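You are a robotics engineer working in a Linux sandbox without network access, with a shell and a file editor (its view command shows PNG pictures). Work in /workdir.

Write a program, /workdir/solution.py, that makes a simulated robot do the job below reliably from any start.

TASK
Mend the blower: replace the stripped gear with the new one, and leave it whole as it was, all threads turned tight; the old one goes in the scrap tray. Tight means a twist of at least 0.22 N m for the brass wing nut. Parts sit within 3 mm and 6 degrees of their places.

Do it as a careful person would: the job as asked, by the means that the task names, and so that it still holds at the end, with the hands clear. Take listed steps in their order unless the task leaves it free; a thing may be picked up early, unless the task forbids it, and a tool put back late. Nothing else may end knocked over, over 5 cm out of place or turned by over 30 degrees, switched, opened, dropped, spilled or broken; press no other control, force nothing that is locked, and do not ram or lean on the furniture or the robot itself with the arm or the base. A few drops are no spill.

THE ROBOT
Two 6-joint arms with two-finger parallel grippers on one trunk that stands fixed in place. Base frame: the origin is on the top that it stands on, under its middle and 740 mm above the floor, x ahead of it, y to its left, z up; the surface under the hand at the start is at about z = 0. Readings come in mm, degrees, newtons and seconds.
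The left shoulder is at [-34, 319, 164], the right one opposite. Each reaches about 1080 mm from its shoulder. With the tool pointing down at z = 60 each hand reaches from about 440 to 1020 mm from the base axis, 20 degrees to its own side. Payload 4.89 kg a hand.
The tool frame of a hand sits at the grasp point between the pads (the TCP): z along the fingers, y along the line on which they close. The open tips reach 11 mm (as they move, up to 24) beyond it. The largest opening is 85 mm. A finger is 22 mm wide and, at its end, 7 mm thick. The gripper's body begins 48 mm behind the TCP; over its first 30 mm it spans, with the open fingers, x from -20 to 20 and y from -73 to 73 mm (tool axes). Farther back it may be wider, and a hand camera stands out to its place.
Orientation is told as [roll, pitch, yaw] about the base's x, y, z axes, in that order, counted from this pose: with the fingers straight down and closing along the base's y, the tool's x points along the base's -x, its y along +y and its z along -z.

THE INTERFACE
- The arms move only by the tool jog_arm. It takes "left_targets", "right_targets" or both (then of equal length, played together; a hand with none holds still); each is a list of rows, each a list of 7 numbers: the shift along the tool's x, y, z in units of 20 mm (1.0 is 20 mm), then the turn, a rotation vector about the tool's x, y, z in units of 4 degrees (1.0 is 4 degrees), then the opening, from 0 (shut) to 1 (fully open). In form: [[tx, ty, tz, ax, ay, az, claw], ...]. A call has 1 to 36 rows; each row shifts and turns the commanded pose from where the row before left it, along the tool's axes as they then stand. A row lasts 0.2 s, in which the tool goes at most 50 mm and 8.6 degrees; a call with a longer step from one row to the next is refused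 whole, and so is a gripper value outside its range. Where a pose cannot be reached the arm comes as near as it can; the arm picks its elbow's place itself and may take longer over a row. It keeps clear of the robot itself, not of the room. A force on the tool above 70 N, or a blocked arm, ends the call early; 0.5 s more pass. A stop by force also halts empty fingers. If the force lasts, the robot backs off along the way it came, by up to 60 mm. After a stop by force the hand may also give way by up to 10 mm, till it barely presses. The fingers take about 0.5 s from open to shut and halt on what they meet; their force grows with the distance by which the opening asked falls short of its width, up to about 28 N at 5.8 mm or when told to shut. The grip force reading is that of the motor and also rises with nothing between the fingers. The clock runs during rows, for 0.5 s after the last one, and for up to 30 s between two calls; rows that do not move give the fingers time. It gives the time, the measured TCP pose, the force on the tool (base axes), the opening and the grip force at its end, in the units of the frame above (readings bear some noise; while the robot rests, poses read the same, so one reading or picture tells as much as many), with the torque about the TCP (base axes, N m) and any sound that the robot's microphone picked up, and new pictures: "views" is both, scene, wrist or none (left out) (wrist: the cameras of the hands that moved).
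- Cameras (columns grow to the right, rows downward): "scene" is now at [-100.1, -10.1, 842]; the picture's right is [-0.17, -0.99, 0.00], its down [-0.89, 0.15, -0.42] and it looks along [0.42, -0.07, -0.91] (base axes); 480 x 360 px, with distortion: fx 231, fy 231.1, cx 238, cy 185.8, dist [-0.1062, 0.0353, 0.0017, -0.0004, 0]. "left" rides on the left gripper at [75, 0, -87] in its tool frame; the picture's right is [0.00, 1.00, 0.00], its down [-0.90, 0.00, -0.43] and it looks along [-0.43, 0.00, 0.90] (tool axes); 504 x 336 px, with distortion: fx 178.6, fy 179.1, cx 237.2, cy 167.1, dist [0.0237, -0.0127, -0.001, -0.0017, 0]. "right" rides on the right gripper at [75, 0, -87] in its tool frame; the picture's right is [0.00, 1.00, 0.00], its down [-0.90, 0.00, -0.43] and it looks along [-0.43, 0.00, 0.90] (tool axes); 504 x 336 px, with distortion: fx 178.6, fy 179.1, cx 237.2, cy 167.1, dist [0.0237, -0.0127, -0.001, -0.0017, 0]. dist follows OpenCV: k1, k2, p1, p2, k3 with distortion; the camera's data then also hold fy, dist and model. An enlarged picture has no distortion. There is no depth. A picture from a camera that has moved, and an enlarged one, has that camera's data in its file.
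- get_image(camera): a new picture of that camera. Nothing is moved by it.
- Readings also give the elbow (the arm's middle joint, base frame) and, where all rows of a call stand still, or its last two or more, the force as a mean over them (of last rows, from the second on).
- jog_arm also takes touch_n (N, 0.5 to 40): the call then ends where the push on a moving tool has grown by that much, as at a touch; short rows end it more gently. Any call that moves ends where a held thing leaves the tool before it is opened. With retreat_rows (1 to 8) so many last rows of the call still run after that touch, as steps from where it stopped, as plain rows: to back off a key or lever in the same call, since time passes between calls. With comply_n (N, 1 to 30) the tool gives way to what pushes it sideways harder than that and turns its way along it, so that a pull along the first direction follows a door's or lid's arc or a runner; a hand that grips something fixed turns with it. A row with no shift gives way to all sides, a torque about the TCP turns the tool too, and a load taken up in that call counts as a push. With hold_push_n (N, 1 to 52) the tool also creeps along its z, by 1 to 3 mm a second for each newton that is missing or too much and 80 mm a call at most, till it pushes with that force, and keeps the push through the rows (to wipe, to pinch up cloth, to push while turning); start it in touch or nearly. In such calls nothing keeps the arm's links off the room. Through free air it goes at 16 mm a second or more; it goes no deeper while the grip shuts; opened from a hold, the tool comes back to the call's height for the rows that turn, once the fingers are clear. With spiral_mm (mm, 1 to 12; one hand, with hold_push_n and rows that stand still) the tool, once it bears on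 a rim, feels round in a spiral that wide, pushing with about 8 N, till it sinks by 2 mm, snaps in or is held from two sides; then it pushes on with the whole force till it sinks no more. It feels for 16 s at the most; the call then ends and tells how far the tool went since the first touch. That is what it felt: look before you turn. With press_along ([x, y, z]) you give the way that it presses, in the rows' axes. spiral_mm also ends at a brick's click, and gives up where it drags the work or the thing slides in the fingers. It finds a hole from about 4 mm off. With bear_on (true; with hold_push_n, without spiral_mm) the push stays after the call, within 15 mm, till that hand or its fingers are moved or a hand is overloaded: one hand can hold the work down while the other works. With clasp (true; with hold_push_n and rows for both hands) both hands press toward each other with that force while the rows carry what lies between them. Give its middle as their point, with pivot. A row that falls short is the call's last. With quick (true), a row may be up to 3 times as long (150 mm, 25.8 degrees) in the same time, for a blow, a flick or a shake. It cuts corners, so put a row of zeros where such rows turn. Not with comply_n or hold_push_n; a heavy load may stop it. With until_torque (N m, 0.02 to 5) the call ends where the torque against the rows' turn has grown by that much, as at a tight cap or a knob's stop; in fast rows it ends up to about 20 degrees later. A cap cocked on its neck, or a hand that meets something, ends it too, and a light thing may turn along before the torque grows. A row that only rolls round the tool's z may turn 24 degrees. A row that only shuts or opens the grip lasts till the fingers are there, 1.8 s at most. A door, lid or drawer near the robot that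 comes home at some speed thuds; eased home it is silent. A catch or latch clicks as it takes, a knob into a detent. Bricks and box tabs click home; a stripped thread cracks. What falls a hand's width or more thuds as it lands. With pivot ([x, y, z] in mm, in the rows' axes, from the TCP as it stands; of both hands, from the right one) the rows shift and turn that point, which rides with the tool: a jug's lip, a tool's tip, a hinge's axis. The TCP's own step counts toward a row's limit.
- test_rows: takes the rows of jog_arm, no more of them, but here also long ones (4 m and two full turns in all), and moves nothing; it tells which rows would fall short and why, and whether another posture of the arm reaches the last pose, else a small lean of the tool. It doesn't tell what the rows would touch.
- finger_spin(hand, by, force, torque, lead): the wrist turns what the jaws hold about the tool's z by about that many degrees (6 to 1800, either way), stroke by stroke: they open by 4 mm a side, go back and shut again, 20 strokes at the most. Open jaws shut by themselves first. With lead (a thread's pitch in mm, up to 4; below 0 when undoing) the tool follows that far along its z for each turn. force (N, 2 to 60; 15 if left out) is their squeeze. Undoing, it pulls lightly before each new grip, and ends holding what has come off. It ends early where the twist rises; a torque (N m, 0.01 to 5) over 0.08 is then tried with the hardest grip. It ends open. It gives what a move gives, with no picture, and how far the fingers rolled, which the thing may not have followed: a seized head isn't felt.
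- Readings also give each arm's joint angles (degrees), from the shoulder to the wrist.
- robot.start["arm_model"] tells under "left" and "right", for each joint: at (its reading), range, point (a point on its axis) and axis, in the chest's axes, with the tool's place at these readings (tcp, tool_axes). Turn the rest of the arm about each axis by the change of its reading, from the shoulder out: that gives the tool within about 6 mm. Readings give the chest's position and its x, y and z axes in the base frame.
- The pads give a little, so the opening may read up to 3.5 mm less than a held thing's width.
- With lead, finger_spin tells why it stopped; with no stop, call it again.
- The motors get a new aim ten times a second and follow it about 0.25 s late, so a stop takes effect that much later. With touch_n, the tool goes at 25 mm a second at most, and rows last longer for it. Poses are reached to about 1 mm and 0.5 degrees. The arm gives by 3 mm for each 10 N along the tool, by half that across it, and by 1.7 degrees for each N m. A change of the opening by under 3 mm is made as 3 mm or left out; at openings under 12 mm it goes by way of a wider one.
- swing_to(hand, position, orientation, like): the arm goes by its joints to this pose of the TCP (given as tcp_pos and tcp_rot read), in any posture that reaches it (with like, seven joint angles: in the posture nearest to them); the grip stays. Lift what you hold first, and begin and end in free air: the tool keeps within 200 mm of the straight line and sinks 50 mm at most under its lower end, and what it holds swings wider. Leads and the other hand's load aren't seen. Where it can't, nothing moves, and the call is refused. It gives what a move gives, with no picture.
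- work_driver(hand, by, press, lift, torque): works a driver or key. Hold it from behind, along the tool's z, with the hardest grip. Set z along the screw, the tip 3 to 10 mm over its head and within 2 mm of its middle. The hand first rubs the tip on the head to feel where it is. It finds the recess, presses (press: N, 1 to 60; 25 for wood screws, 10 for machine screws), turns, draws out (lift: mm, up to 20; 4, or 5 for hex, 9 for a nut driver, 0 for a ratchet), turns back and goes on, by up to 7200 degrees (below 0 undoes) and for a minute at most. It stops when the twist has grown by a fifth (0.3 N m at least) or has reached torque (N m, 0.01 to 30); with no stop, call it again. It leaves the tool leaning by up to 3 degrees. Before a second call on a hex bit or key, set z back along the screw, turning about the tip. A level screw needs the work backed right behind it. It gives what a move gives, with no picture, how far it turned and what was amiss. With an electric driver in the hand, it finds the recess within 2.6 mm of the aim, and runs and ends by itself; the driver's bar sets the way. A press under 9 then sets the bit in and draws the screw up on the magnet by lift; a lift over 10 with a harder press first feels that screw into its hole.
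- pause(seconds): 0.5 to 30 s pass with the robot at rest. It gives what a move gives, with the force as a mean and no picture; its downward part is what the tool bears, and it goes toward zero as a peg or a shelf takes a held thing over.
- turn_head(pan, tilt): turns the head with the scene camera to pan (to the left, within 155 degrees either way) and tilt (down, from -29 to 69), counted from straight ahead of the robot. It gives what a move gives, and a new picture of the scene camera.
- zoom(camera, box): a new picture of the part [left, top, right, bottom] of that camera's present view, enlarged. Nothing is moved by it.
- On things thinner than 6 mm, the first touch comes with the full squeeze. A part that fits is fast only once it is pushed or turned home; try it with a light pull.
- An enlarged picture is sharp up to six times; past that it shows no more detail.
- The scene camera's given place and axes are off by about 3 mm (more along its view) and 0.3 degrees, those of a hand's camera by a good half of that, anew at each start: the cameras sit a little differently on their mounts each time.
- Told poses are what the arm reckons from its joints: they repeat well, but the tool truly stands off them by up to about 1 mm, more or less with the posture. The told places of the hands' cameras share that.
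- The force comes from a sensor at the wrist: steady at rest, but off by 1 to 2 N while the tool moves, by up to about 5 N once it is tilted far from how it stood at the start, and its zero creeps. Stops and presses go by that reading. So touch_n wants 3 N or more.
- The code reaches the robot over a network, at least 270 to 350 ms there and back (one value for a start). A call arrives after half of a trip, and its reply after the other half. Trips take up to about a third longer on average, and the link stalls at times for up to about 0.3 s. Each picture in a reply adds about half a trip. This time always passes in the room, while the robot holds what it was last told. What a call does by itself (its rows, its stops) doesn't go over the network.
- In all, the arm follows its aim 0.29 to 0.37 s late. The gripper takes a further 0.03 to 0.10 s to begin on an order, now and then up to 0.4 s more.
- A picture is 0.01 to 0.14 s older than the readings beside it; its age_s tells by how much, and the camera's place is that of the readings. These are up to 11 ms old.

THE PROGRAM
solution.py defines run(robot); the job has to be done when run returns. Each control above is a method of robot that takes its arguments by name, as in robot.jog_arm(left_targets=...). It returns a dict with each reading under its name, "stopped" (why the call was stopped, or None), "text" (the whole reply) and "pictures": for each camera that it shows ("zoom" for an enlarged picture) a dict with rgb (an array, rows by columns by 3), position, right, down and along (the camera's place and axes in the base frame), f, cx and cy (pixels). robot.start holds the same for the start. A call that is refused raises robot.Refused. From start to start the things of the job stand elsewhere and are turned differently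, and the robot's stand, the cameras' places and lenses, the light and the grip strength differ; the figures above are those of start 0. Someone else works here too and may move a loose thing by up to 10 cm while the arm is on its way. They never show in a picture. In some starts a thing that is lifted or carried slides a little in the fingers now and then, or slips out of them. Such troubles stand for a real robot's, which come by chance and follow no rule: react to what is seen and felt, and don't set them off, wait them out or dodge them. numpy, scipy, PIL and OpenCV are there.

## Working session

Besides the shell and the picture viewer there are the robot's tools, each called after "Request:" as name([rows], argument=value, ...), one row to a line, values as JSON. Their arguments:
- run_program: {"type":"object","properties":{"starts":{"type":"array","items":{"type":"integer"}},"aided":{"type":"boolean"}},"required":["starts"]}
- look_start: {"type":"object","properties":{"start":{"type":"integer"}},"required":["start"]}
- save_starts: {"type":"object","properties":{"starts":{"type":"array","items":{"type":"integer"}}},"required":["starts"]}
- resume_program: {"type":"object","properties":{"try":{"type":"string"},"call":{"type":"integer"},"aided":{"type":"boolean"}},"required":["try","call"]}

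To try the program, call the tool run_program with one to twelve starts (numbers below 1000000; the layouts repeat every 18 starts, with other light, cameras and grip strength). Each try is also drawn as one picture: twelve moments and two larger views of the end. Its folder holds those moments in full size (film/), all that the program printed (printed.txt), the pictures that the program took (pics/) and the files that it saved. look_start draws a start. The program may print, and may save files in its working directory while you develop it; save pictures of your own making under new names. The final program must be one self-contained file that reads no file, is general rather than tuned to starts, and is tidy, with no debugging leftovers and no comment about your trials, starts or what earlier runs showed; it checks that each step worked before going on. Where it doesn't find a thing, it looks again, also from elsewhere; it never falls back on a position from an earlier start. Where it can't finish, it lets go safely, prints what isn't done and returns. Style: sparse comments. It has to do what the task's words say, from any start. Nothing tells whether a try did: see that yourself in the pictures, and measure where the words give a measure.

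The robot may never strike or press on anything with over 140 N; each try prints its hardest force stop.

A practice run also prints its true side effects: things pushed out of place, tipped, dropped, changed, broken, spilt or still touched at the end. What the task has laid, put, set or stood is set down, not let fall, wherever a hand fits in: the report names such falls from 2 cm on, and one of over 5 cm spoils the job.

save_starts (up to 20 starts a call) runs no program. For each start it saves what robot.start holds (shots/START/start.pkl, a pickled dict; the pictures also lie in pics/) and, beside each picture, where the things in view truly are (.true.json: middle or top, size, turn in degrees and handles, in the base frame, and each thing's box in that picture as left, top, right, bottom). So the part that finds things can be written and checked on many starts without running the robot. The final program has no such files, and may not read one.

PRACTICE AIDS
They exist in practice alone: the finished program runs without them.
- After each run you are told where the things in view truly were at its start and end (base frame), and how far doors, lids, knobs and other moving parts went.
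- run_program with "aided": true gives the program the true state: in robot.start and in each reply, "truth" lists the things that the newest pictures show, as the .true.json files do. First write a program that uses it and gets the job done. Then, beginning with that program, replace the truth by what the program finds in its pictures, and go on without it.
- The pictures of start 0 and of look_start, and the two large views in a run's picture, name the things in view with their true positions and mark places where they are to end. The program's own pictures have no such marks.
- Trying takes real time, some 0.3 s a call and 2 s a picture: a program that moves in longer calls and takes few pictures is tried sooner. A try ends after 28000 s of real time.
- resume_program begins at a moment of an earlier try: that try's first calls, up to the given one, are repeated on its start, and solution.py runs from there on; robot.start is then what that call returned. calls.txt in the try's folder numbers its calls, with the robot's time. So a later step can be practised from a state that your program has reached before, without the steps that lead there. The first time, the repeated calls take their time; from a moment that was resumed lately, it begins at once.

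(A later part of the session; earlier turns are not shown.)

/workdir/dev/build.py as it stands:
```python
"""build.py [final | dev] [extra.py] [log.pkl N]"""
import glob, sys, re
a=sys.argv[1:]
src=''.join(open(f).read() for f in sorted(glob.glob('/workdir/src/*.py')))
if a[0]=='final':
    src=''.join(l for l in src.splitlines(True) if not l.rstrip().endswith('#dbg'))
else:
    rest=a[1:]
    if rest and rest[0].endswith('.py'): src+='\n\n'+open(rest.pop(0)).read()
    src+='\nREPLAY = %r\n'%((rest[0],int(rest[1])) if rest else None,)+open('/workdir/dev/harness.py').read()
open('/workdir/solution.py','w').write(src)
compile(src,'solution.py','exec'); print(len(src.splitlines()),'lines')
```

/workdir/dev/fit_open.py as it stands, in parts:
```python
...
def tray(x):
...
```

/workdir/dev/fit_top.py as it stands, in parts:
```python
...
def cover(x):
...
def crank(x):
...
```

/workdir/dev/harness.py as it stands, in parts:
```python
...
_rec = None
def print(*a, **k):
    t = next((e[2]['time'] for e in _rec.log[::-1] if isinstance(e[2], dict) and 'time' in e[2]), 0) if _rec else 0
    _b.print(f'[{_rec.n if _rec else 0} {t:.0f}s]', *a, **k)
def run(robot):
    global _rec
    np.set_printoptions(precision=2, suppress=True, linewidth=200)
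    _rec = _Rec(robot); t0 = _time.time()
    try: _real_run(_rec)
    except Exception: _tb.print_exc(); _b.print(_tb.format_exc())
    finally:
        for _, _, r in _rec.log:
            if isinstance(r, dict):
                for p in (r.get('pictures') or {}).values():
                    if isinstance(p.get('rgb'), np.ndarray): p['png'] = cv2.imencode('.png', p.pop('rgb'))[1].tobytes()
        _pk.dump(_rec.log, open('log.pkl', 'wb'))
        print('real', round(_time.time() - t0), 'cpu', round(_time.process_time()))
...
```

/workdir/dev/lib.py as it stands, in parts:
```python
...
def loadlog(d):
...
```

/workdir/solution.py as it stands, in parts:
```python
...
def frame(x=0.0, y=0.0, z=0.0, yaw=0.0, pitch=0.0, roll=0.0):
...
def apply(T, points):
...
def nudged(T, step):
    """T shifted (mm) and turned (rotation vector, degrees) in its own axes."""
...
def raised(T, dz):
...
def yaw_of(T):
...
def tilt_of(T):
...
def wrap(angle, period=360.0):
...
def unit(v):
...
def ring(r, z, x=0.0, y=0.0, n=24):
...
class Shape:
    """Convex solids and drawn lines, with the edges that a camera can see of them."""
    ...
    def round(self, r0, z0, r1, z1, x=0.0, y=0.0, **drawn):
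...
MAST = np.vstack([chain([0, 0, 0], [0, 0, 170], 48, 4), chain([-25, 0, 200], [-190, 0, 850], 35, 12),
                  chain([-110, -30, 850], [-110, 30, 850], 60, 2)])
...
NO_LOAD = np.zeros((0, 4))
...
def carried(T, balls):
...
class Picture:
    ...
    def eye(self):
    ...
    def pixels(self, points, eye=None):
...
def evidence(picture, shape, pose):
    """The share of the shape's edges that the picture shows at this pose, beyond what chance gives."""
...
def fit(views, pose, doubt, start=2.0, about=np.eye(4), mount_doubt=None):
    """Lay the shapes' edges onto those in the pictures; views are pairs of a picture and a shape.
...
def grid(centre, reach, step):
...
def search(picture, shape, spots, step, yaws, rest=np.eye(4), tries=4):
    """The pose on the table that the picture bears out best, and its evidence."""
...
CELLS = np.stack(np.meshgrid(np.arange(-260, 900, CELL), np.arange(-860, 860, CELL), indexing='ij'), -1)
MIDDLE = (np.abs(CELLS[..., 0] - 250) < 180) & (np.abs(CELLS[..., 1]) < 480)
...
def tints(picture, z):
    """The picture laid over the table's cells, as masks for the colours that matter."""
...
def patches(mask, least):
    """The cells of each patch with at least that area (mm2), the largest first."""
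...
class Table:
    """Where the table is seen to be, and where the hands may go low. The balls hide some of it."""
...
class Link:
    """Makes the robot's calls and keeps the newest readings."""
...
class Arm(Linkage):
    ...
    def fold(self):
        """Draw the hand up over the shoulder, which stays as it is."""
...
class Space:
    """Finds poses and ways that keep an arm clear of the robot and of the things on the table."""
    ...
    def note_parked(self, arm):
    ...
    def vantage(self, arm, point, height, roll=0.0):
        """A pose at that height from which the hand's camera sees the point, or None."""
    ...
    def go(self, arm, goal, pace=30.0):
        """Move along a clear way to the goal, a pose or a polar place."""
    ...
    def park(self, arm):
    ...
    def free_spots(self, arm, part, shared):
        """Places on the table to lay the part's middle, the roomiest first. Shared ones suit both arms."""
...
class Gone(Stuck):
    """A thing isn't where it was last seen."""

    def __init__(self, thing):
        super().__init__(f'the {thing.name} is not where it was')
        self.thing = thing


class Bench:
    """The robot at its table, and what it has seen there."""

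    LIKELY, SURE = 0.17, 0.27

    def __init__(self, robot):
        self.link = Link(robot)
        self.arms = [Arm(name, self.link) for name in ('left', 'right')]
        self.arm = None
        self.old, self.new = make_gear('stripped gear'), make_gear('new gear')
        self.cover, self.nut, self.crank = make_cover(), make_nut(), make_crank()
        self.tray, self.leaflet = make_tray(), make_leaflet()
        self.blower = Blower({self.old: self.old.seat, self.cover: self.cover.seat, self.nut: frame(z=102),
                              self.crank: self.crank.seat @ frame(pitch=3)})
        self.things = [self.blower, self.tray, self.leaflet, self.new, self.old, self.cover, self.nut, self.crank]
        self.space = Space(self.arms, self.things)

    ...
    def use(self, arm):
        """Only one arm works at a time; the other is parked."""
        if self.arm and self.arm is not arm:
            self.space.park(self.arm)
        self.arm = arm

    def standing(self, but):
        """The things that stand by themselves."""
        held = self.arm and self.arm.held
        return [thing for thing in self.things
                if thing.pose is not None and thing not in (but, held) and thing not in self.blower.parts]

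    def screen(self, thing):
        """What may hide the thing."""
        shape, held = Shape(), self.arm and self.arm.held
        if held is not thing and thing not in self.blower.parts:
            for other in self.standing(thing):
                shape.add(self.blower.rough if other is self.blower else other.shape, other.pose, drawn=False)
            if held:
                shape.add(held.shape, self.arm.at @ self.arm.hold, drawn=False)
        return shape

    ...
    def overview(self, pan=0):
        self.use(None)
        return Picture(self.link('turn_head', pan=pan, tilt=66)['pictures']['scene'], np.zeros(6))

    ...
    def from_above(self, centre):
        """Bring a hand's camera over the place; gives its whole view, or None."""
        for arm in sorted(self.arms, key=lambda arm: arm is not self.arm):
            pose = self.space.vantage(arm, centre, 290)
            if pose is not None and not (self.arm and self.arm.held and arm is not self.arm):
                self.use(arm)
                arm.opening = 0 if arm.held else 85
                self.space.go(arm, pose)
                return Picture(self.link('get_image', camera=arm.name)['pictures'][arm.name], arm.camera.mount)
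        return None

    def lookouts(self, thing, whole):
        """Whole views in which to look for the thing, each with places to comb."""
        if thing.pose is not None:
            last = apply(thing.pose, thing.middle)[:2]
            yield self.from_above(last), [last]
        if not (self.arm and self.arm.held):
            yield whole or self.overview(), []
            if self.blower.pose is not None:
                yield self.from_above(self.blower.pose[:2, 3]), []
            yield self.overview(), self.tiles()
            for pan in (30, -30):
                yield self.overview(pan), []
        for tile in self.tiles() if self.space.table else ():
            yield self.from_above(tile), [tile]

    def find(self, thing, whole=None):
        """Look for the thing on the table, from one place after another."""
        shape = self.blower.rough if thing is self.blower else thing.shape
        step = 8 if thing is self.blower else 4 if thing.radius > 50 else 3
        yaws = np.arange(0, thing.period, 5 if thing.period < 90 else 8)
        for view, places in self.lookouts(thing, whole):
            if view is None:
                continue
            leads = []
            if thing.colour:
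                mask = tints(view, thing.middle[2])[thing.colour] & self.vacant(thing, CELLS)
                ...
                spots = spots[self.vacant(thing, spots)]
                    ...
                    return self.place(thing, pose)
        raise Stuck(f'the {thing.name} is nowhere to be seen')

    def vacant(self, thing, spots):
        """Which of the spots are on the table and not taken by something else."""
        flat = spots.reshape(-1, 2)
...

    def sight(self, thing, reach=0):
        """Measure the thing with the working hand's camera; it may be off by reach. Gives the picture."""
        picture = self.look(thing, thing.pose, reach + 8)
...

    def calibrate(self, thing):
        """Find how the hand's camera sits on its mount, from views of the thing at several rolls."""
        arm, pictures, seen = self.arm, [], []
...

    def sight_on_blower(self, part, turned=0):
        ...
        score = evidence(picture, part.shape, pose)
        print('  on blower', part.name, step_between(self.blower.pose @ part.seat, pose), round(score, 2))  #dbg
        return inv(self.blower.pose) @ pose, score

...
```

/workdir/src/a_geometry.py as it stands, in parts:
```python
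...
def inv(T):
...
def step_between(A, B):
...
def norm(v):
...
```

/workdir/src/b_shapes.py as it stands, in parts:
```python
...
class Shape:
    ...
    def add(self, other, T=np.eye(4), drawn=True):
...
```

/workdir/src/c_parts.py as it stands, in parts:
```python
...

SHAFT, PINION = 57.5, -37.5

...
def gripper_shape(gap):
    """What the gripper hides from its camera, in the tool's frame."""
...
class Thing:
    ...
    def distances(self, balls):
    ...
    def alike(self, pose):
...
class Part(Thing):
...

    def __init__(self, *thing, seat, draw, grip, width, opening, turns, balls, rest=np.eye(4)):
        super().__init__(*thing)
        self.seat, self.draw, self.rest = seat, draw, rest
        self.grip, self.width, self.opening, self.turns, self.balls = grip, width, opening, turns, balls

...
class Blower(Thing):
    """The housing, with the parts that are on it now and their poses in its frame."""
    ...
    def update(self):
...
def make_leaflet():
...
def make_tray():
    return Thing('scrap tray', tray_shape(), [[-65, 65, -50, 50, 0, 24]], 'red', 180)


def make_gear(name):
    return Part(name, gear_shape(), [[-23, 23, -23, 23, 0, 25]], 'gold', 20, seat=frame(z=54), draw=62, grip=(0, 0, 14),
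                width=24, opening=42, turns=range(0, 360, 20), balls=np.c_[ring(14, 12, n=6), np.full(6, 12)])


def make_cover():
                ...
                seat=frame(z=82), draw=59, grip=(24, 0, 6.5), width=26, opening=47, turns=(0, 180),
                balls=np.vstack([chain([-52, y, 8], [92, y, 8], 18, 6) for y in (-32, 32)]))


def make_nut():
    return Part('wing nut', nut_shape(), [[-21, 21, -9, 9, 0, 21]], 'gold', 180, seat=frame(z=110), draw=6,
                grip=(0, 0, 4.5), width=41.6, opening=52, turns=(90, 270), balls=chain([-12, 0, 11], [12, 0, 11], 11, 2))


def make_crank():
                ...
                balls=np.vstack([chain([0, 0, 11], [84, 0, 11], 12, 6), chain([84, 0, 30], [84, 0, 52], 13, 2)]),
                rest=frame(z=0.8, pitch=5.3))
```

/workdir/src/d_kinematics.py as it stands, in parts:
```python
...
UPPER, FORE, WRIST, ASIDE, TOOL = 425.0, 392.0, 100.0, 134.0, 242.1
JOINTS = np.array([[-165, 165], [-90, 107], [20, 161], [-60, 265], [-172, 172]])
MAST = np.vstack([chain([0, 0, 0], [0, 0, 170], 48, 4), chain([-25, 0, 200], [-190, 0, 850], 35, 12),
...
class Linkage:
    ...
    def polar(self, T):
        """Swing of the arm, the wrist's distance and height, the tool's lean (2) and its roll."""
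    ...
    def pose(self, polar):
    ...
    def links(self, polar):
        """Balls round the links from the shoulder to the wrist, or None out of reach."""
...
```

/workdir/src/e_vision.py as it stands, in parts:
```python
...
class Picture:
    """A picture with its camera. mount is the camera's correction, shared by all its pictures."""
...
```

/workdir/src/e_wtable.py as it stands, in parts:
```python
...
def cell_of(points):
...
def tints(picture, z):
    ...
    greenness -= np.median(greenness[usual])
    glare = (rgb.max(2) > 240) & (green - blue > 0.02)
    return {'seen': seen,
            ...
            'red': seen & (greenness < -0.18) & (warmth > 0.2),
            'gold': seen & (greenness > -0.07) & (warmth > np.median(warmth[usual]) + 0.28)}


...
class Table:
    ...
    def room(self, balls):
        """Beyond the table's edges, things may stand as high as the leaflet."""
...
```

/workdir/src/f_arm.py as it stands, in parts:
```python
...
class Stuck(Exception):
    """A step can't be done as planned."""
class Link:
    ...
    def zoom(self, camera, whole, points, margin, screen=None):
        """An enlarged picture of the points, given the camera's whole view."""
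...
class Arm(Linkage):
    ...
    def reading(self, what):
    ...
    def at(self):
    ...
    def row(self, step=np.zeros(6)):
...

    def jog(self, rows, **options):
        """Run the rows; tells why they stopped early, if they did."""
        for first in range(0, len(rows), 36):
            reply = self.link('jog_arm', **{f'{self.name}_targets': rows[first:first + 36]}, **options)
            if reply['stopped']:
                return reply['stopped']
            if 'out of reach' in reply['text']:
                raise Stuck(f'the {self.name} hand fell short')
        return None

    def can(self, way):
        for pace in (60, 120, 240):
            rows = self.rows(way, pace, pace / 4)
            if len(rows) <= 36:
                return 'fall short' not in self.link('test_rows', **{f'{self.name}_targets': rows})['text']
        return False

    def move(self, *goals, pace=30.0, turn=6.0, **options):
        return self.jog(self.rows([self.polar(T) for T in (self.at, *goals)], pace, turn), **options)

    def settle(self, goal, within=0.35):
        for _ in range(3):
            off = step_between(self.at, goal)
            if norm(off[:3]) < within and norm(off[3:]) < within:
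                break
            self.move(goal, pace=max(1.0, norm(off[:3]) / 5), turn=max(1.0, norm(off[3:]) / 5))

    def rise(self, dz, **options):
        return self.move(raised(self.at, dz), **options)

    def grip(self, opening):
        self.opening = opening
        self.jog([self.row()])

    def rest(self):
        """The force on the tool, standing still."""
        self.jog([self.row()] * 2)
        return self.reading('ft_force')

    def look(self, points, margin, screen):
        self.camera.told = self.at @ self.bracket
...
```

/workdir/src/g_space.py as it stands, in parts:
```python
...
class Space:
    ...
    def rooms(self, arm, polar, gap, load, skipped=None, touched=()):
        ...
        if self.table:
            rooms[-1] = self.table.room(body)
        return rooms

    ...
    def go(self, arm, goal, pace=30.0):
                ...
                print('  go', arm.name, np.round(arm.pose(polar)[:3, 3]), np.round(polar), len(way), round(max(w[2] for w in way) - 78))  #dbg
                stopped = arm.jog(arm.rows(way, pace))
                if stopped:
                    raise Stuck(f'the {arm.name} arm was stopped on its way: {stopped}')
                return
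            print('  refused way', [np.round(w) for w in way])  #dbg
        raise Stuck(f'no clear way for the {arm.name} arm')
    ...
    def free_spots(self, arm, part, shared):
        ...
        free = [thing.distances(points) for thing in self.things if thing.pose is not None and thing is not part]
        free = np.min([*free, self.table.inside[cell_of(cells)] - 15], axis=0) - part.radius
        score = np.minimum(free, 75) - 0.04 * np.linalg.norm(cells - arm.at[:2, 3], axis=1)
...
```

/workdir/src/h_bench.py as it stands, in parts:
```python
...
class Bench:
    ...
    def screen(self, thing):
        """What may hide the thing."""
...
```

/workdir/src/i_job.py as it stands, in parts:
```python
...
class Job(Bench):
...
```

```bash
cd /workdir && python - <<'E'
def sub(f,a,b,n=1):
    s=open(f).read(); assert s.count(a)>=1,(f,a); open(f,'w').write(s.replace(a,b) if n==0 else s.replace(a,b,n))
sub('src/e_wtable.py',"""            'gold': seen & (greenness > -0.07) & (warmth > np.median(warmth[usual]) + 0.28)}""",
"""            'gold': seen & (greenness > -0.07) & (warmth > shade + 0.1) & (warmer > 0.12) & (bluer < -0.08)}""")
sub('src/e_wtable.py',"""    glare = (rgb""","""    warmer, bluer = (layer - cv2.GaussianBlur(layer, (0, 0), 10) for layer in (warmth, blue))
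    glare = (rgb""")
sub('src/d_kinematics.py','[20, 161]','[20, 155]')
sub('src/g_space.py',"rooms[-1] = self.table.room(body)","rooms[-1] = self.table.room(np.vstack([links[-5:], hand, fingers, load]))")
sub('src/g_space.py',"self.table.inside[cell_of(cells)] - 15","self.table.bare[cell_of(cells)] - 15")
sub('src/g_space.py',"""                stopped = arm.jog(arm.rows(way, pace))
                if stopped:
                    raise Stuck(f'the {arm.name} arm was stopped on its way: {stopped}')
                return
""","""                return arm.follow(way, pace)
""")
sub('src/c_parts.py',"""[[-65, 65, -50, 50, 0, 24]], 'red', 180)""","""[[-65, 65, -50, 50, 0, 24]], 'red', 180)""")
s=open('src/f_arm.py').read()
i=s.index("    def jog(self")
s=s[:i]+'''    def jog(self, rows, **options):
        """Run the rows; tells why they stopped early, if they did."""
        stopped = None
        while rows and not stopped:
            stopped = self.link('jog_arm', **{f'{self.name}_targets': rows[:36]}, **options)['stopped']
            rows = rows[36:]
        if self.held and self.opening == 0 and self.gap < 3:
            raise Stuck(f'the {self.held.name} has slipped out')
        return stopped

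    def can(self, way):
        for pace in (60, 120, 240):
            rows = self.rows(way, pace, pace / 4)
            if len(rows) <= 36:
                return 'fall short' not in self.link('test_rows', **{f'{self.name}_targets': rows})['text']
        return False

    def follow(self, way, pace, turn=8.0):
        stopped = self.jog(self.rows(way, pace, turn) + [self.row()])
        if stopped or norm(step_between(self.at, self.pose(way[-1]))[:3]) > 5:
            raise Stuck(f'the {self.name} hand did not arrive: {stopped or "it fell short"}')

    def move(self, goal, pace=15.0):
        self.follow([self.polar(self.at), self.polar(goal)], pace, 6.0)

    def settle(self, goal):
        for _ in range(2):
            off = step_between(self.at, goal)
            if max(norm(off[:3]), norm(off[3:])) > 0.75:
                self.move(goal, pace=5)

    def creep(self, dz, touch, gently=12.0):
        """Go up or down by dz, the last stretch gently; tells whether the hand met something on the way."""
        up = self.at[2, :3] * np.sign(dz)
        rows, slow = [], min(abs(dz), gently)
        for length, pace in ((abs(dz) - slow, 5), (slow, 2)):
            count = int(np.ceil(length / pace))
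            rows += [self.row(np.r_[up * length / count, 0, 0, 0]) for _ in range(count)]
        return bool(self.jog(rows + [self.row()], touch_n=touch))

    def grip(self, opening):
        self.opening = opening
        self.jog([self.row()])

    def rest(self):
        """The force on the tool, standing still."""
        self.jog([self.row()] * 2)
        return self.reading('ft_force')

    def look(self, points, margin, screen):
        self.camera.told = self.at @ self.bracket
        screen.add(gripper_shape(self.gap), self.at, drawn=False)
        return self.link.zoom(self.name, self.camera, points, margin, screen)
'''
open('src/f_arm.py','w').write(s)
E
cd dev && python - <<'E'
from lib import *
L=loadlog('013_start12')
st=L[0][2]
class R:
    Refused=Exception
    start=st
J=Job(R); a=J.arms[0]; at=None
for i,(n,k,r) in enumerate(L[:60]):
    if 'left_tcp_pos' in r: J.link.readings=r
    if n=='zoom' and k['camera']=='left':
        p=Picture(r['pictures']['zoom']); print(i,step_between(a.at,p.told@inv(a.bracket)),list(r.keys()), r['pictures']['zoom'].get('age_s'))
E
python t_plan.py
```

```text
14 [ 0.3   0.36 -0.04 -0.2  -0.   -0.09] ['stopped', 'text', '1.86 times; it has an f, cx and cy of its own', 'truth', 'pictures'] 0.024
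17 [-0.34  0.49 -0.04  0.03  0.01  0.16] ['stopped', 'text', '1.51 times; it has an f, cx and cy of its own', 'truth', 'pictures'] 0.033
20 [ 0.06 -0.16  0.17  0.04  0.09  0.11] ['stopped', 'text', '1.90 times; it has an f, cx and cy of its own', 'truth', 'pictures'] 0.053
23 [-0.23  0.39 -0.13 -0.04 -0.08 -0.03] ['stopped', 'text', '1.28 times; it has an f, cx and cy of its own', 'truth', 'pictures'] 0.039
32 [-0.09  0.09  0.28 -0.03 -0.08 -0.01] ['stopped', 'text', '2.00 times; it has an f, cx and cy of its own', 'truth', 'pictures'] 0.05
35 [-0.35  0.04 -0.16 -0.05 -0.   -0.01] ['stopped', 'text', '1.99 times; it has an f, cx and cy of its own', 'truth', 'pictures'] 0.036
42 [ 0.54  0.87 -0.08 -0.07 -0.03 -0.1 ] ['stopped', 'text', '2.59 times; it has an f, cx and cy of its own', 'truth', 'pictures'] 0.048
43 [ 0.53  0.89 -0.08 -0.06 -0.04 -0.13] ['stopped', 'text', '5.95 times; it has an f, cx and cy of its own', 'truth', 'pictures'] 0.048
0 crank (left, 0, 0, 40) | wing nut (left, 90, 0, 4) | cover (left, 0, 0, 0) | stripped gear scrap tray (left, 0, 0, 0) | new gear blower (left, 340, -8, 34) |  0.2
1 crank (left, 0, 0, 40) | wing nut (left, 270, 0, 4) | cover (left, 0, 0, 0) | stripped gear scrap tray (left, 0, 0, 3) | new gear blower (left, 340, 0, 0) |  0.1
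2 crank (right, 180, 0, 40) | wing nut (right, 270, 0, 4) | cover (right, 180, 0, 0) | stripped gear scrap tray (right, 180, 0, 0) | new gear blower (right, 120, 8, 32) |  0.5
3 crank (left, 0, 0, 40) | wing nut (left, 270, 0, 7) | cover (left, 0, 0, 0) | stripped gear scrap tray (right, 180, 0, 41) | new gear blower (left, 340, -8, 78) |  0.5
4 crank (right, 180, 0, 40) | wing nut (right, 270, 0, 4) | cover (right, 180, 0, 0) | stripped gear scrap tray (right, 180, 0, 0) | new gear blower (left, 300, 0, 53) |  0.4
5 crank (left, 0, 0, 40) | wing nut (left, 90, 0, 4) | cover (left, 0, 0, 0) | stripped gear scrap tray (left, 0, 8, 39) | new gear blower (left, 20, 0, 0) |  0.4
6 crank (right, 180, 0, 40) | wing nut (right, 270, 0, 4) | cover (right, 180, 0, 0) | stripped gear scrap tray (right, 180, 0, 0) | new gear blower (left, 0, 0, 42) |  0.4
7 crank (left, 0, 0, 40) | wing nut (left, 90, 0, 4) | cover (left, 0, 0, 0) | stripped gear scrap tray (right, 180, 0, 43) | new gear blower (right, 80, 8, 48) |  0.5
8 crank (right, 180, 0, 40) | wing nut (right, 90, 0, 4) | cover (right, 180, 0, 0) | stripped gear scrap tray (right, 180, -8, 33) | new gear blower (right, 80, 0, 0) |  0.6
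9 crank (right, 180, 0, 41) | wing nut (right, 90, 0, 4) | cover (right, 180, 0, 1) | stripped gear scrap tray (right, 180, 0, 1) | new gear blower (left, 300, 0, 75) |  0.4
10 crank (left, 0, 0, 40) | wing nut (left, 90, 0, 4) | cover (left, 0, 0, 1) | stripped gear scrap tray (right, 180, 0, 41) | new gear blower (right, 80, 15, 61) |  0.5
11 crank (left, 0, 0, 41) | wing nut (left, 90, 0, 4) | cover (left, 0, 0, 1) | stripped gear scrap tray (left, 0, 0, 1) | new gear blower (left, 240, 0, 23) |  0.2
12 crank (left, 0, 0, 40) | wing nut (left, 270, 0, 4) | cover (left, 0, 0, 0) | stripped gear scrap tray (left, 0, 0, 0) | new gear blower (left, 40, 0, 0) |  0.1
13 crank (right, 180, 0, 40) | wing nut (right, 90, 0, 4) | cover (right, 180, 0, 0) | stripped gear scrap tray (right, 180, 0, 0) | new gear blower (left, 320, -8, 88) |  0.5
14 crank (left, 0, 0, 40) | wing nut (left, 270, 0, 4) | cover (left, 0, 0, 0) | stripped gear scrap tray (left, 0, 8, 39) | new gear blower (left, 240, -8, 56) |  0.5
15 crank (left, 0, 0, 40) | wing nut (left, 270, 0, 4) | cover (left, 0, 0, 0) | stripped gear scrap tray (left, 0, 0, 0) | new gear blower (left, 20, 0, 0) |  0.1
16 crank (left, 0, 0, 40) | wing nut (left, 270, 0, 4) | cover (left, 0, 0, 0) | stripped gear scrap tray (left, 0, 0, 0) | new gear blower (left, 0, 0, 1) |  0.1
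17 crank (left, 0, 0, 40) | wing nut (left, 270, 0, 4) | cover (left, 0, 0, 0) | stripped gear scrap tray (left, 0, 8, 32) | new gear blower (left, 340, 0, 1) |  0.5
```

```bash
cd /workdir && cat > src/h_bench.py <<'E'


# ---------------------------------------------------------------- knowing where things are

LIKELY, SURE = 0.19, 0.32


class Gone(Stuck):
    """A thing isn't where it was last seen."""

    def __init__(self, thing):
        super().__init__(f'the {thing.name} is not where it was')
        self.thing = thing


class Bench:
    """The robot at its table, and what it has seen there."""

    def __init__(self, robot):
        self.link = Link(robot)
        self.arms = [Arm(name, self.link) for name in ('left', 'right')]
        self.arm = None
        self.old, self.new = make_gear('stripped gear'), make_gear('new gear')
        self.cover, self.nut, self.crank = make_cover(), make_nut(), make_crank()
        self.tray, self.leaflet = make_tray(), make_leaflet()
        self.blower = Blower({self.old: self.old.seat, self.cover: self.cover.seat, self.nut: frame(z=NUT_DOWN),
                              self.crank: self.crank.seat @ frame(pitch=3)})
        self.things = [self.blower, self.tray, self.leaflet, self.new, self.old, self.cover, self.nut, self.crank]
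        self.space = Space(self.arms, self.things)

    @property
    def held(self):
        return self.arm and self.arm.held

    def place(self, thing, pose):
        thing.pose = pose
        self.blower.update()

    def use(self, arm):
        """Only one arm works at a time; the other is parked."""
        if self.arm and self.arm is not arm:
            self.space.park(self.arm)
        self.arm = arm

    def standing(self, but):
        """The things that stand by themselves."""
        return [thing for thing in self.things
                if thing.pose is not None and thing not in (but, self.held) and thing not in self.blower.parts]

    def screen(self, thing):
        """What may hide the thing."""
        shape = Shape()
        if self.held is not thing and thing not in self.blower.parts:
            for other in self.standing(thing):
                shape.add(self.blower.rough if other is self.blower else other.shape, other.pose, drawn=False)
            if self.held:
                shape.add(self.held.shape, self.arm.at @ self.arm.hold, drawn=False)
        return shape

    def look(self, thing, pose, margin):
        return self.arm.look(apply(pose, thing.shape.corners), margin, self.screen(thing))

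    def overview(self, pan=0):
        self.use(None)
        return Picture(self.link('turn_head', pan=pan, tilt=66)['pictures']['scene'], np.zeros(6))

    def survey(self):
        for arm in self.arms:
            arm.fold()
            self.space.note_parked(arm)
        self.find(self.blower)
        for arm in self.arms:
            self.space.park(arm)
        whole = self.overview()
        self.space.table = Table(whole, np.vstack([*self.space.parked.values(), MAST]))
        self.find_leaflet(whole)
        for thing in (self.tray, self.new):
            self.find(thing, whole)

    def find_leaflet(self, whole):
        """The leaflet is in the arms' way; it stands where the picture is busiest with print."""
        spots = CELLS[::3, ::3][self.space.table.within[::3, ::3] > 130]
        face = np.array([[z / 2, y, z] for z in np.linspace(25, 240, 6) for y in np.linspace(-185, 185, 9)])
        best = LIKELY
        for pan in (0, -25, 25):
            view = self.overview(pan) if pan else whole
            busy = cv2.blur(np.float32(cv2.cornerMinEigenVal(view.layers[..., 0], 5, 3) > 0.018 ** 2), (9, 9))
            faces = (apply(frame(yaw=yaw), face) + np.c_[spots, np.zeros(len(spots))][:, None] for yaw in range(-90, 91, 10))
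            share = np.max([cv2.remap(busy, np.float32(view.pixels(f)), None, cv2.INTER_LINEAR).mean(1) for f in faces], 0)
            pose, score = search(view, self.leaflet.shape, spots[share >= 0.87 * share.max()], 12, range(-90, 91, 5), tries=8)
            print('leaflet', np.round(pose[:2, 3]), round(yaw_of(pose)), round(score, 2))  #dbg
            if score > best:
                best, self.leaflet.pose = score, pose
            if best > 0.25:
                return

    def tiles(self):
        """Places that cover the table between them."""
        on = self.space.table.within > -20 if self.space.table else MIDDLE
        return sorted(CELLS[::45, ::45][on[::45, ::45]], key=lambda cell: norm(cell - [300, 0]))

    def from_above(self, centre):
        """Bring a hand's camera over the place; gives its whole view, or None."""
        for arm in [self.arm] if self.held else sorted(self.arms, key=lambda arm: arm is not self.arm):
            pose = self.space.vantage(arm, centre, 290)
            if pose is not None:
                self.use(arm)
                arm.opening = 0 if arm.held else 85
                self.space.go(arm, pose)
                return Picture(self.link('get_image', camera=arm.name)['pictures'][arm.name], arm.camera.mount)
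        return None

    def lookouts(self, thing, whole):
        """Whole views in which to look for the thing, each with places to comb."""
        if thing.pose is not None:
            last = apply(thing.pose, thing.middle)[:2]
            yield self.from_above(last), [last]
        if not self.held:
            whole = whole or self.overview()
            yield whole, []
            if self.space.table and thing is not self.blower:
                behind = self.blower.pose[:2, 3] + 110 * unit(self.blower.pose[:2, 3] - whole.eye[:2, 3])
                yield self.from_above(behind), [behind]
            yield self.overview(), self.tiles()
            for pan in (30, -30):
                yield self.overview(pan), []
        for tile in self.tiles() if self.space.table else ():
            yield self.from_above(tile), [tile]

    def find(self, thing, whole=None):
        """Look for the thing on the table, from one place after another."""
        shape = self.blower.rough if thing is self.blower else thing.shape
        step = 8 if thing is self.blower else 4 if thing.radius > 50 else 3
        yaws = np.arange(0, thing.period, 5 if thing.period < 90 else 8)
        for view, places in self.lookouts(thing, whole):
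            if view is None:
                continue
            leads = [(place, 128, SURE) for place in places]
            if thing.colour:
                mask = tints(view, thing.middle[2])[thing.colour] & self.vacant(thing, CELLS)
                leads[:0] = [(CELLS[patch].mean(0), 15 + 0.6 * thing.radius, LIKELY)
                             for patch in patches(mask, thing.radius ** 2 / 6)[:3]]
            for centre, reach, enough in leads:
                spots = grid(centre, reach + norm(thing.middle[:2]), step)
                spots = spots[self.vacant(thing, spots)]
                if not len(spots):
                    continue
                area = np.vstack([ring(reach + thing.radius, z, *centre, n=8) for z in (0, thing.middle[2])])
                if self.arm:
                    picture = self.arm.look(area, 0, self.screen(thing))
                else:
                    picture = self.link.zoom('scene', view, area, 0, self.screen(thing))
                pose, score = search(picture, shape, spots, step, yaws, thing.rest)
                print('find', thing.name, self.arm and self.arm.name, np.round(centre), round(reach), '->', np.round(pose[:2, 3]), round(yaw_of(pose)), round(score, 2))  #dbg
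                if score > enough:
                    return self.place(thing, pose)
        raise Stuck(f'the {thing.name} is nowhere to be seen')

    def vacant(self, thing, spots):
        """Which of the spots are on the table and not taken by something else."""
        flat = spots.reshape(-1, 2)
        free = np.ones(len(flat), bool)
        if self.space.table:
            free &= self.space.table.within[cell_of(flat)] > 0
        for other in self.standing(thing):
            free &= other.distances(np.c_[flat, np.full(len(flat), 10.0), np.zeros(len(flat))]) > 3
        return free.reshape(spots.shape[:-1])

    def sight(self, thing, reach=0):
        """Measure the thing with the working hand's camera; it may be off by reach. Gives the picture."""
        picture = self.look(thing, thing.pose, reach + 8)
        pose = thing.pose
        if reach:
            step = 1.5 + thing.radius / 80
            yaws = yaw_of(pose) + np.array([0, -5, 5, -10, 10][:3 if thing.radius > 70 else 5])
            pose, _ = search(picture, thing.shape, grid(pose[:2, 3], reach, step), step, yaws, thing.rest)
        pose = fit([(picture, thing.shape)], pose, [3, 3, 0.3, 0.15, 0.15, 4], about=inv(thing.rest))
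        score = evidence(picture, thing.shape, pose)
        print('  sight', thing.name, step_between(thing.pose, pose), round(score, 2))  #dbg
        if score < LIKELY:
            raise Gone(thing)
        self.place(thing, pose)
        return picture

    def calibrate(self, thing):
        """Find how the hand's camera sits on its mount, from views of the thing at several rolls."""
        arm, pictures, seen = self.arm, [], []
        top = max(thing.shape.corners[:, 2].max(), 60)
        arm.opening = 85
        for roll, above in ((-100, 45), (0, 95), (100, 45)):
            pose = self.space.vantage(arm, apply(thing.pose, thing.shape.corners.mean(0)), top + above, roll)
            if pose is not None:
                self.space.go(arm, pose)
                pictures.append(self.sight(thing, 25))
                seen.append(thing.pose[:2, 3])
        if len(pictures) > 1:
            slopes = np.vstack([np.c_[np.eye(2), -picture.told[:2, :3]] for picture in pictures])
            prior = np.c_[np.zeros((3, 2)), 0.1 * np.eye(3)]
            found = np.linalg.lstsq(np.vstack([slopes, prior]), np.r_[np.ravel(seen), np.zeros(3)], rcond=None)[0]
            mount = arm.camera.mount
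            mount[:3] += found[2:]
            pose = frame(*(found[:2] - seen[-1])) @ thing.pose
            for start in (3.0, 1.0):
                pose = fit([(picture, thing.shape) for picture in pictures], pose, [3, 3, 0.1, 0.1, 0.1, 3], start,
                           inv(thing.rest), mount_doubt=[3, 3, 3, 0.25, 0.25, 0.25])
            print('mount', arm.name, arm.camera.mount, [round(evidence(p, thing.shape, pose), 2) for p in pictures], pose[:3, 3], round(yaw_of(pose), 2), round(tilt_of(pose), 2))  #dbg
            if min(evidence(picture, thing.shape, pose) for picture in pictures) < LIKELY or norm(mount[:3]) > 10:
                mount[:] = 0
                raise Gone(thing)
            self.place(thing, pose)
        arm.calibrated = True

    def sight_on_blower(self, part, turned=0):
        """Measure a part that sits on the blower and may be turned by that much. Gives its pose there."""
        pose = part.pose
        picture = self.look(part, pose, 12)
        if turned:
            yaws = yaw_of(pose) + np.arange(-turned, turned + 1, 120 / part.radius)
            upright = inv(frame(*pose[:2, 3], 0, yaw_of(pose))) @ pose
            pose, _ = search(picture, part.shape, grid(pose[:2, 3], 1, 1), 1.5, yaws, upright)
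        pose = fit([(picture, part.shape)], pose, [0.5, 0.5, 3, 1.5, 1.5, 4])
        score = evidence(picture, part.shape, pose)
        print('  on blower', part.name, step_between(self.blower.pose @ part.seat, pose), round(score, 2))  #dbg
        if score < LIKELY:
            raise Gone(part)
        self.blower.parts[part] = inv(self.blower.pose) @ pose
        self.blower.update()
        return self.blower.parts[part]

    def sight_held(self):
        """Measure how the part sits in the fingers, where it may have slid or swung."""
        arm, part = self.arm, self.held
        picture = self.look(part, arm.at @ arm.hold, 12)
        tool = picture.told @ inv(arm.bracket)
        best, hold = -1.0, arm.hold
        for x, z, swing in itertools.product((0, -5, 5), (0, 5, -5), (0, -8, 8)):
            pose = nudged(tool, [x, 0, z, 0, swing, 0]) @ arm.hold
            for start in (3.0, 1.5):
                pose = fit([(picture, part.shape)], pose, [2, 0.4, 2, 0.5, 3, 1.5], start, inv(arm.hold))
            score = evidence(picture, part.shape, pose)
            if score > best:
                best, hold = score, inv(tool) @ pose
            if best > 0.85 * part.clarity:
                break
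        print('  held', part.name, step_between(np.eye(4), hold @ inv(arm.hold)), round(best, 2), x, z, swing, arm.gap)  #dbg
        if best < LIKELY or abs(arm.gap - part.width) > 3:
            raise Stuck(f'the {part.name} has slid in the fingers')
        arm.hold = hold
E
cat > src/i_job.py <<'E'


# ---------------------------------------------------------------- handling the parts

HOVER = 85.0


class Handling(Bench):
    def strain(self, arm, part, pose, grasp, touched):
        """How ill it suits the arm to grip the part there, and to rise with it."""
        tool = pose @ grasp
        slant = 0.0
        if self.blower in touched and part is not self.nut:
            slant = abs(wrap(yaw_of(inv(self.blower.pose) @ tool), 180))
        if slant > 25:
            return np.inf
        poses = [tool, raised(tool, HOVER)]
        if self.blower in touched and part is self.nut:
            poses += [arm.pose([*arm.polar(tool)[:5], roll]) for roll in (-90, -45, 0, 45, 90)]
        load = NO_LOAD if pose is part.pose else carried(inv(grasp), part.balls)
        return slant / 2 + max(self.space.strain(arm, T, part.opening, load, part, touched) for T in poses)

    def round_about(self, thing):
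        """What the fingers may come close to at that thing."""
        return [self.blower, *self.blower.parts] if thing is self.blower or thing in self.blower.parts else [thing]

    def goals(self, part, target):
        if target is self.blower:
            return part.alike(self.blower.pose @ part.seat)
        return [self.tray.pose @ frame(x, 0, 4, yaw) for x in (0, -22, 22) for yaw in range(0, 360, 40)]

    def choose(self, part, target=None):
        """The arm and grasp that serve best to take the part and bring it to the target."""
        best, choice = np.inf, None
        upright = part is self.nut and part in self.blower.parts
        for lean, arm in itertools.product([0] if upright else [0, 8, -8, 15, -15, 22, -22], self.arms):
            extra = 4 * abs(lean) + 25 * (arm is not self.arm) + 15 * (not arm.calibrated)
            for turn in part.turns:
                grasp = part.grasp(turn, lean)
                cost = extra + self.strain(arm, part, part.pose, grasp, self.round_about(part)) if extra < best else best
                if cost < best and target:
                    cost += min(self.strain(arm, part, goal, grasp, self.round_about(target))
                                for goal in self.goals(part, target))
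                if cost < best:
                    best, choice = cost, (arm, grasp)
                    said = arm.name, turn, lean, round(cost)  #dbg
        print('choose', part.name, target and target.name, choice and said)  #dbg
        if not choice and not target:
            raise Stuck(f'the {part.name} is out of reach')
        return choice

    def take_hold(self, part, arm, grasp):
        """Close the fingers on the part, looking at it on the way."""
        seated = part in self.blower.parts
        base = self.blower if seated else part
        self.use(arm)
        if not arm.calibrated:
            self.calibrate(base)
        arm.opening = part.opening
        self.space.go(arm, raised(part.pose @ grasp, HOVER))
        self.sight(base, 25)
        if seated and part is self.crank:
            turn = yaw_of(self.sight_on_blower(part, 10))
            part.seat = frame(*part.seat[:3, 3], turn)
            self.new.seat = frame(*self.new.seat[:3, 3], -GEARING * turn)
        if seated and part is self.nut:
            local = self.sight_on_blower(part, 90)
            self.blower.parts[part] = frame(z=local[2, 3], yaw=yaw_of(local))
            self.blower.update()
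            grasp = min((part.grasp(turn) for turn in part.turns), key=lambda g: abs(arm.polar(part.pose @ g)[5]))
        above = 25 if seated else part.boxes[0, 5]
        arm.settle(raised(part.pose @ grasp, HOVER))
        if arm.creep(above - HOVER, 8, gently=0):
            raise Gone(base)
        if not seated:
            self.sight(part)
        arm.settle(raised(part.pose @ grasp, above))
        if arm.creep((part.pose @ grasp - arm.at)[2, 3], 6, gently=6):
            raise Gone(base)
        arm.settle(part.pose @ grasp)
        arm.grip(0)
        print('  gripped', part.name, arm.gap, arm.reading('ft_force'), arm.reading('moment'), step_between(part.pose @ grasp, arm.at))  #dbg
        if abs(arm.gap - part.width) > 2:
            raise Gone(base)
        arm.held, arm.hold = part, inv(grasp)

    def lift(self):
        """Draw the part off the blower or up from the table."""
        arm, part = self.arm, self.held
        drawn = 0.0
        if part in self.blower.parts:
            drawn = part.draw + 4
            if arm.creep(drawn, 15, gently=0):
                raise Stuck(f'the {part.name} does not come off')
            del self.blower.parts[part]
            self.blower.update()
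        arm.move(raised(arm.at, HOVER - drawn))
        self.sight_held()

    def lower(self, goal):
        """Go straight down till the load bears; tells how far it then is above the goal."""
        if not self.arm.creep(goal[2, 3] - 8 - self.arm.at[2, 3], 4, gently=20):
            raise Stuck(f'nothing bears the {self.held.name}')
        return self.arm.at[2, 3] - goal[2, 3]

    def let_go(self):
        arm, part = self.arm, self.held
        self.place(part, arm.at @ arm.hold)
        arm.grip(max(part.opening, min(arm.gap + 10, 85)))
        arm.held = None
        arm.move(raised(arm.at, HOVER))

    def lay_down(self, shared=False, blind=False):
        """Lay the part on a free place. Blind, it isn't known how it sits in the fingers."""
        arm, part = self.arm, self.held
        for spot in itertools.islice(self.space.free_spots(arm, part, shared), 12):
            poses = [frame(*spot, 0, yaw) @ frame(*-part.middle[:2]) @ part.rest for yaw in range(0, 360, 30)]
            costs = [self.strain(arm, part, pose, inv(arm.hold), []) for pose in poses]
            if min(costs) == np.inf:
                continue
            pose = poses[np.argmin(costs)]
            self.space.go(arm, raised(pose @ inv(arm.hold), HOVER))
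            if not blind:
                self.sight_held()
                arm.settle(raised(pose @ inv(arm.hold), HOVER))
            short = self.lower(pose @ inv(arm.hold))
            print('  laid', part.name, round(short, 1))  #dbg
            if short < 5 or blind:
                self.let_go()
                part.pose = pose
                return self.sight(part, 25)
            arm.move(raised(arm.at, HOVER - short))
        raise Stuck(f'no room on the table for the {part.name}')

    def bring(self, target):
        """Carry the part over the target and look at both. Gives the pose where the part is to go."""
        arm, part = self.arm, self.held
        costs = [self.strain(arm, part, goal, inv(arm.hold), self.round_about(target)) for goal in self.goals(part, target)]
        if min(costs) == np.inf:
            raise Stuck(f'the {target.name} is out of reach')

        def over():
            return raised(self.goals(part, target)[np.argmin(costs)] @ inv(arm.hold), HOVER)

        if part is self.cover:
            # From straight above, the cover would hide the blower.
            asides = [over() @ frame(y=y) for y in (-125, 125)]
            strains = [self.space.strain(arm, T, part.width, arm.load, part) for T in asides]
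            if min(strains) < np.inf:
                self.space.go(arm, asides[np.argmin(strains)])
                self.sight(target, 25)
        self.space.go(arm, over())
        self.sight_held()
        if part is not self.cover:
            self.sight(target, 25)
        arm.settle(over())
        return self.goals(part, target)[np.argmin(costs)]

    def rock(self):
        """Turn the part to and fro under a light push, so that teeth or flats can drop in."""
        arm = self.arm
        down = arm.at[2, :3] * -1
        swing = 0.5 if self.held is self.cover else 2.5
        rows = [arm.row(np.r_[0, 0, 0, down * way * swing]) for way in [1] * 4 + [-1] * 8 + [1] * 4]
        arm.jog(rows, hold_push_n=5, press_along=down.tolist())
        print('  rock', self.link.readings['text'][-200:])  #dbg

    def feel(self):
        """Feel round for the hole."""
        arm = self.arm
        arm.jog([arm.row()] * 2, hold_push_n=8, spiral_mm=3, press_along=(-arm.at[2, :3]).tolist())
        print('  feel', self.link.readings['text'][-300:])  #dbg

    def slide_on(self, pose):
        """Slide the part down onto the blower, to that pose."""
        arm, part = self.arm, self.held
        goal = pose @ inv(arm.hold)
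        if arm.creep(part.draw + 5 - HOVER, 6, gently=0):
            raise Stuck(f'the {part.name} met something over the blower')
        arm.settle(raised(goal, part.draw + 5))
        for remedy in (self.rock, self.feel, self.rock, self.feel, None):
            short = self.lower(goal)
            print('  lowered', part.name, round(short, 2), arm.reading('ft_force'), arm.reading('moment'), step_between(goal, arm.at))  #dbg
            if -4 < short < 2:
                self.blower.parts[part] = inv(self.blower.pose) @ pose
                return self.let_go()
            if short < 0 or not remedy:
                raise Stuck(f'the {part.name} does not go on')
            remedy()


# ---------------------------------------------------------------- the wing nut

PITCH, TIGHT = 1.25, 0.3


class Threading(Handling):
    def roll_rows(self, by, pace=22.5):
        count = int(np.ceil(abs(by) / pace))
        return [self.arm.row([0, 0, 0, 0, 0, by / count]) for _ in range(count)]

    def stroke_left(self, way):
        """How far the hand may still roll clockwise (way 1) or the other way (-1)."""
        return 90 - way * self.arm.side * self.arm.polar(self.arm.at)[5]

    def stroke(self, by, pace, **options):
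        """Turn the nut, following the thread; tells whether that ended early."""
        arm = self.arm
        rows = self.roll_rows(by, pace)
        rows.insert(len(rows) // 2, arm.row([0, 0, PITCH * by / 360, 0, 0, 0]))
        stopped = arm.jog(rows + [arm.row()], **options)
        print('  stroke', round(by), arm.reading('ft_force'), arm.reading('moment'), arm.at[:3, 3], arm.gap, stopped)  #dbg
        if abs(arm.gap - self.nut.width) > 2:
            raise Stuck('the wing nut has turned in the fingers')
        return bool(stopped)

    def regrip(self, way):
        """Let go of the nut, roll back by half a turn and grip its wings again."""
        arm = self.arm
        arm.opening = self.nut.opening
        rows = [arm.row(), *self.roll_rows(-180 * way), arm.row()]
        arm.opening = 0
        if arm.jog(rows + [arm.row()]) or abs(arm.gap - self.nut.width) > 2:
            raise Stuck('the wing nut was missed')

    def threaded(self):
        """Whether the nut holds against a light pull."""
        arm = self.arm
        before = arm.rest()
        arm.jog([arm.row([0, 0, -2.5, 0, 0, 0])] + [arm.row()] * 4)
        pull = (before - arm.reading('ft_force'))[2]
        print('  pull', before, round(pull, 1), arm.at[:3, 3])  #dbg
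        arm.jog([arm.row([0, 0, 2.5, 0, 0, 0]), arm.row()])
        return pull > 2.8

    def nut_height(self):
        return (inv(self.blower.pose) @ self.arm.at @ self.arm.hold)[2, 3]

    def unscrew(self):
        pace = 6.0
        for _ in range(22):
            if self.stroke_left(-1) > 5:
                self.stroke(-self.stroke_left(-1), pace)
                pace = 22.5
            if self.nut_height() > self.nut.seat[2, 3] - 1.2 and not self.threaded():
                return
            self.regrip(-1)
        raise Stuck('the wing nut does not come off')

    def run_down(self):
        """Turn the nut till the twist rises, slowly on the last turns."""
        self.arm.jog([self.arm.row([0, 0, 0.6, 0, 0, 0])])
        while self.nut_height() > NUT_DOWN - 3:
            pace = 22.5 if self.nut_height() > NUT_DOWN + 1.5 else 7.5
            if self.stroke_left(1) > 5 and self.stroke(self.stroke_left(1), pace, until_torque=0.12):
                return
            self.regrip(1)
        raise Stuck('the wing nut does not take the thread')

    def tighten(self, zero):
        """Turn on a little at a time, till the twist stays over the mark."""
        arm, twists = self.arm, [0.0]
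        while min(twists[-2:]) < TIGHT:
            if len(twists) > 60 or abs(arm.gap - self.nut.width) > 2:
                raise Stuck('the wing nut does not get tight')
            if self.stroke_left(1) < -10:
                self.regrip(1)
            arm.jog(self.roll_rows(3 if twists[-1] < TIGHT / 2 else 1.5) + [arm.row()] * 3)
            twists.append(arm.reading('moment')[2] - zero)
        print('  twists', np.array(twists), zero, arm.gap)  #dbg


# ---------------------------------------------------------------- the job

class Job(Threading):
    def pick(self, part, target=None):
        if self.held is part:
            return
        choice = self.choose(part, target)
        if not choice:
            self.pick(part)
            self.lay_down(shared=True)
            choice = self.choose(part, target) or self.choose(part)
        self.take_hold(part, *choice)
        if part is self.nut and part in self.blower.parts:
            self.unscrew()
        self.lift()

    def put_aside(self, part):
        if part in self.blower.parts or self.held is part:
            self.pick(part)
            self.lay_down()

    def scrap(self, part):
        self.pick(part, self.tray)
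        pose = self.bring(self.tray)
        short = self.lower(pose @ inv(self.arm.hold))
        print('  in tray', round(short, 1))  #dbg
        if abs(short) > 3:
            raise Stuck(f'the {part.name} is not on the floor of the tray')
        self.let_go()
        self.sight(self.tray)

    def sits(self, part):
        """Whether the part is seen in its place on the blower."""
        self.sight(self.blower, 10)
        local = self.sight_on_blower(part)
        return norm((local - part.seat)[:3, 3]) < 2.5 and tilt_of(local) < 5.5

    def put_on(self, part):
        self.put_aside(part) if part in self.blower.parts else None
        self.pick(part, self.blower)
        self.slide_on(self.bring(self.blower))
        if not self.sits(part):
            raise Stuck(f'the {part.name} does not sit in its place')

    def screw_on(self, nut):
        if nut not in self.blower.parts:
            self.put_on(nut)
        self.take_hold(nut, *self.choose(nut))
        zero = self.arm.reading('moment')[2]  #dbg
        self.run_down()
        self.tighten(0.0)
        self.blower.parts[nut] = inv(self.blower.pose) @ self.arm.at @ self.arm.hold
        self.let_go()
        self.sight(self.blower, 10)
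        if self.sight_on_blower(nut, 10)[2, 3] > NUT_DOWN + 2:
            self.put_aside(nut)
            raise Stuck('the wing nut jammed on its way down')

    def free_hand(self):
        """Get the hand up and clear. A part that is still on the blower is left there."""
        arm, part = self.arm, self.held
        if part in self.blower.parts and part is not self.nut and arm.gap > 3:
            arm.creep(-part.draw - 8, 4, gently=part.draw + 8)
        if not part or part in self.blower.parts or arm.gap < 3:
            arm.held = None
            arm.grip(min(85.0, max(arm.opening, arm.gap + 10)))
        if arm.at[2, 3] < 230:
            arm.creep(min(HOVER, 240 - arm.at[2, 3]), 25, gently=0)

    def recover(self, trouble):
        """Come back to a state in which the place of every thing is known."""
        part = self.held
        if self.arm:
            last = self.arm.at @ self.arm.hold if part else None
            self.free_hand()
        if part and not self.held and part not in self.blower.parts:
            part.pose = frame(*last[:2, 3], 0, yaw_of(last))
            self.find(part)
        elif isinstance(trouble, Gone):
            self.blower.parts.pop(trouble.thing, None)
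            self.blower.update()
            self.find(trouble.thing)
        elif self.held:
            self.lay_down(blind=True)

    def attempt(self, step, part):
        trouble = None
        for _ in range(6):
            try:
                if trouble:
                    self.recover(trouble)
                return step(part)
            except Stuck as again:
                print(f'Trouble: {again}.')
                trouble = again
        raise trouble

    def steps(self):
        return [('take off the crank', self.put_aside, self.crank), ('take off the wing nut', self.put_aside, self.nut),
                ('take off the cover', self.put_aside, self.cover), ('scrap the stripped gear', self.scrap, self.old),
                ('put on the new gear', self.put_on, self.new), ('put on the cover', self.put_on, self.cover),
                ('tighten the wing nut', self.screw_on, self.nut), ('put on the crank', self.put_on, self.crank)]

    def withdraw(self):
        """Set down whatever is held, and park."""
        if self.arm and self.held:
            self.free_hand()
        if self.held:
            try:
                self.lay_down(blind=True)
            except Stuck:
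                if self.held:
                    self.arm.creep(-self.arm.at[2, 3], 4)
                    self.let_go()
        self.use(None)


def run(robot):
    job = Job(robot)
    steps = job.steps()
    try:
        job.survey()
        while steps:
            job.attempt(*steps[0][1:])
            del steps[0]
        print('The blower is mended.')
    except Stuck as trouble:
        print(f'Giving up, as {trouble}. Not done: {", ".join(step[0] for step in steps)}.')
    try:
        job.withdraw()
    except Stuck as trouble:
        print(f'The hands are not parked, as {trouble}.')
E
python - <<'E'
def sub(f,a,b,n=1):
    s=open(f).read(); assert s.count(a)>=1,(f,a); open(f,'w').write(s.replace(a,b) if n==0 else s.replace(a,b,n))
f='/workdir/src/c_parts.py'
sub(f,"SHAFT, PINION = 57.5, -37.5","SHAFT, PINION, NUT_DOWN, GEARING = 57.5, -37.5, 102.0, 28 / 18")
sub(f,"balls, rest=np.eye(4)):","balls, clarity, rest=np.eye(4)):")
sub(f,"self.seat, self.draw, self.rest = seat, draw, rest","self.seat, self.draw, self.clarity, self.rest = seat, draw, clarity, rest")
sub(f,"def make_gear(name):","def make_gear(name, clarity):")
sub(f,"np.full(6, 12)])","np.full(6, 12)], clarity=clarity)")
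sub(f,"for y in (-32, 32)]))","for y in (-32, 32)]), clarity=0.65)")
sub(f,"[12, 0, 11], 11, 2))","[12, 0, 11], 11, 2), clarity=0.65)")
sub(f,"rest=frame(z=0.8, pitch=5.3))","clarity=0.65, rest=frame(z=0.8, pitch=5.3))")
f='/workdir/src/h_bench.py'
sub(f,"make_gear('stripped gear'), make_gear('new gear')","make_gear('stripped gear', 0.35), make_gear('new gear', 0.5)")
f='/workdir/dev/harness.py'
sub(f,"""    _b.print(f'[{_rec.n if _rec else 0} {t:.0f}s]', *a, **k)""","""    head = f'[{_rec.n if _rec else 0} {t:.0f}s]'
    with open('dbg.txt', 'a') as f: _b.print(head, *a, file=f)
    if str(a[0])[:4] in ('Trou', 'Givi', 'The ', 'real'): _b.print(head, *a, **k)""")
sub(f,"_tb.print_exc(); _b.print(_tb.format_exc())","print('Trouble BUG', _tb.format_exc())")
E
python dev/build.py dev; python -m pyflakes solution.py 2>/dev/null | head
```

```text
1671 lines
```

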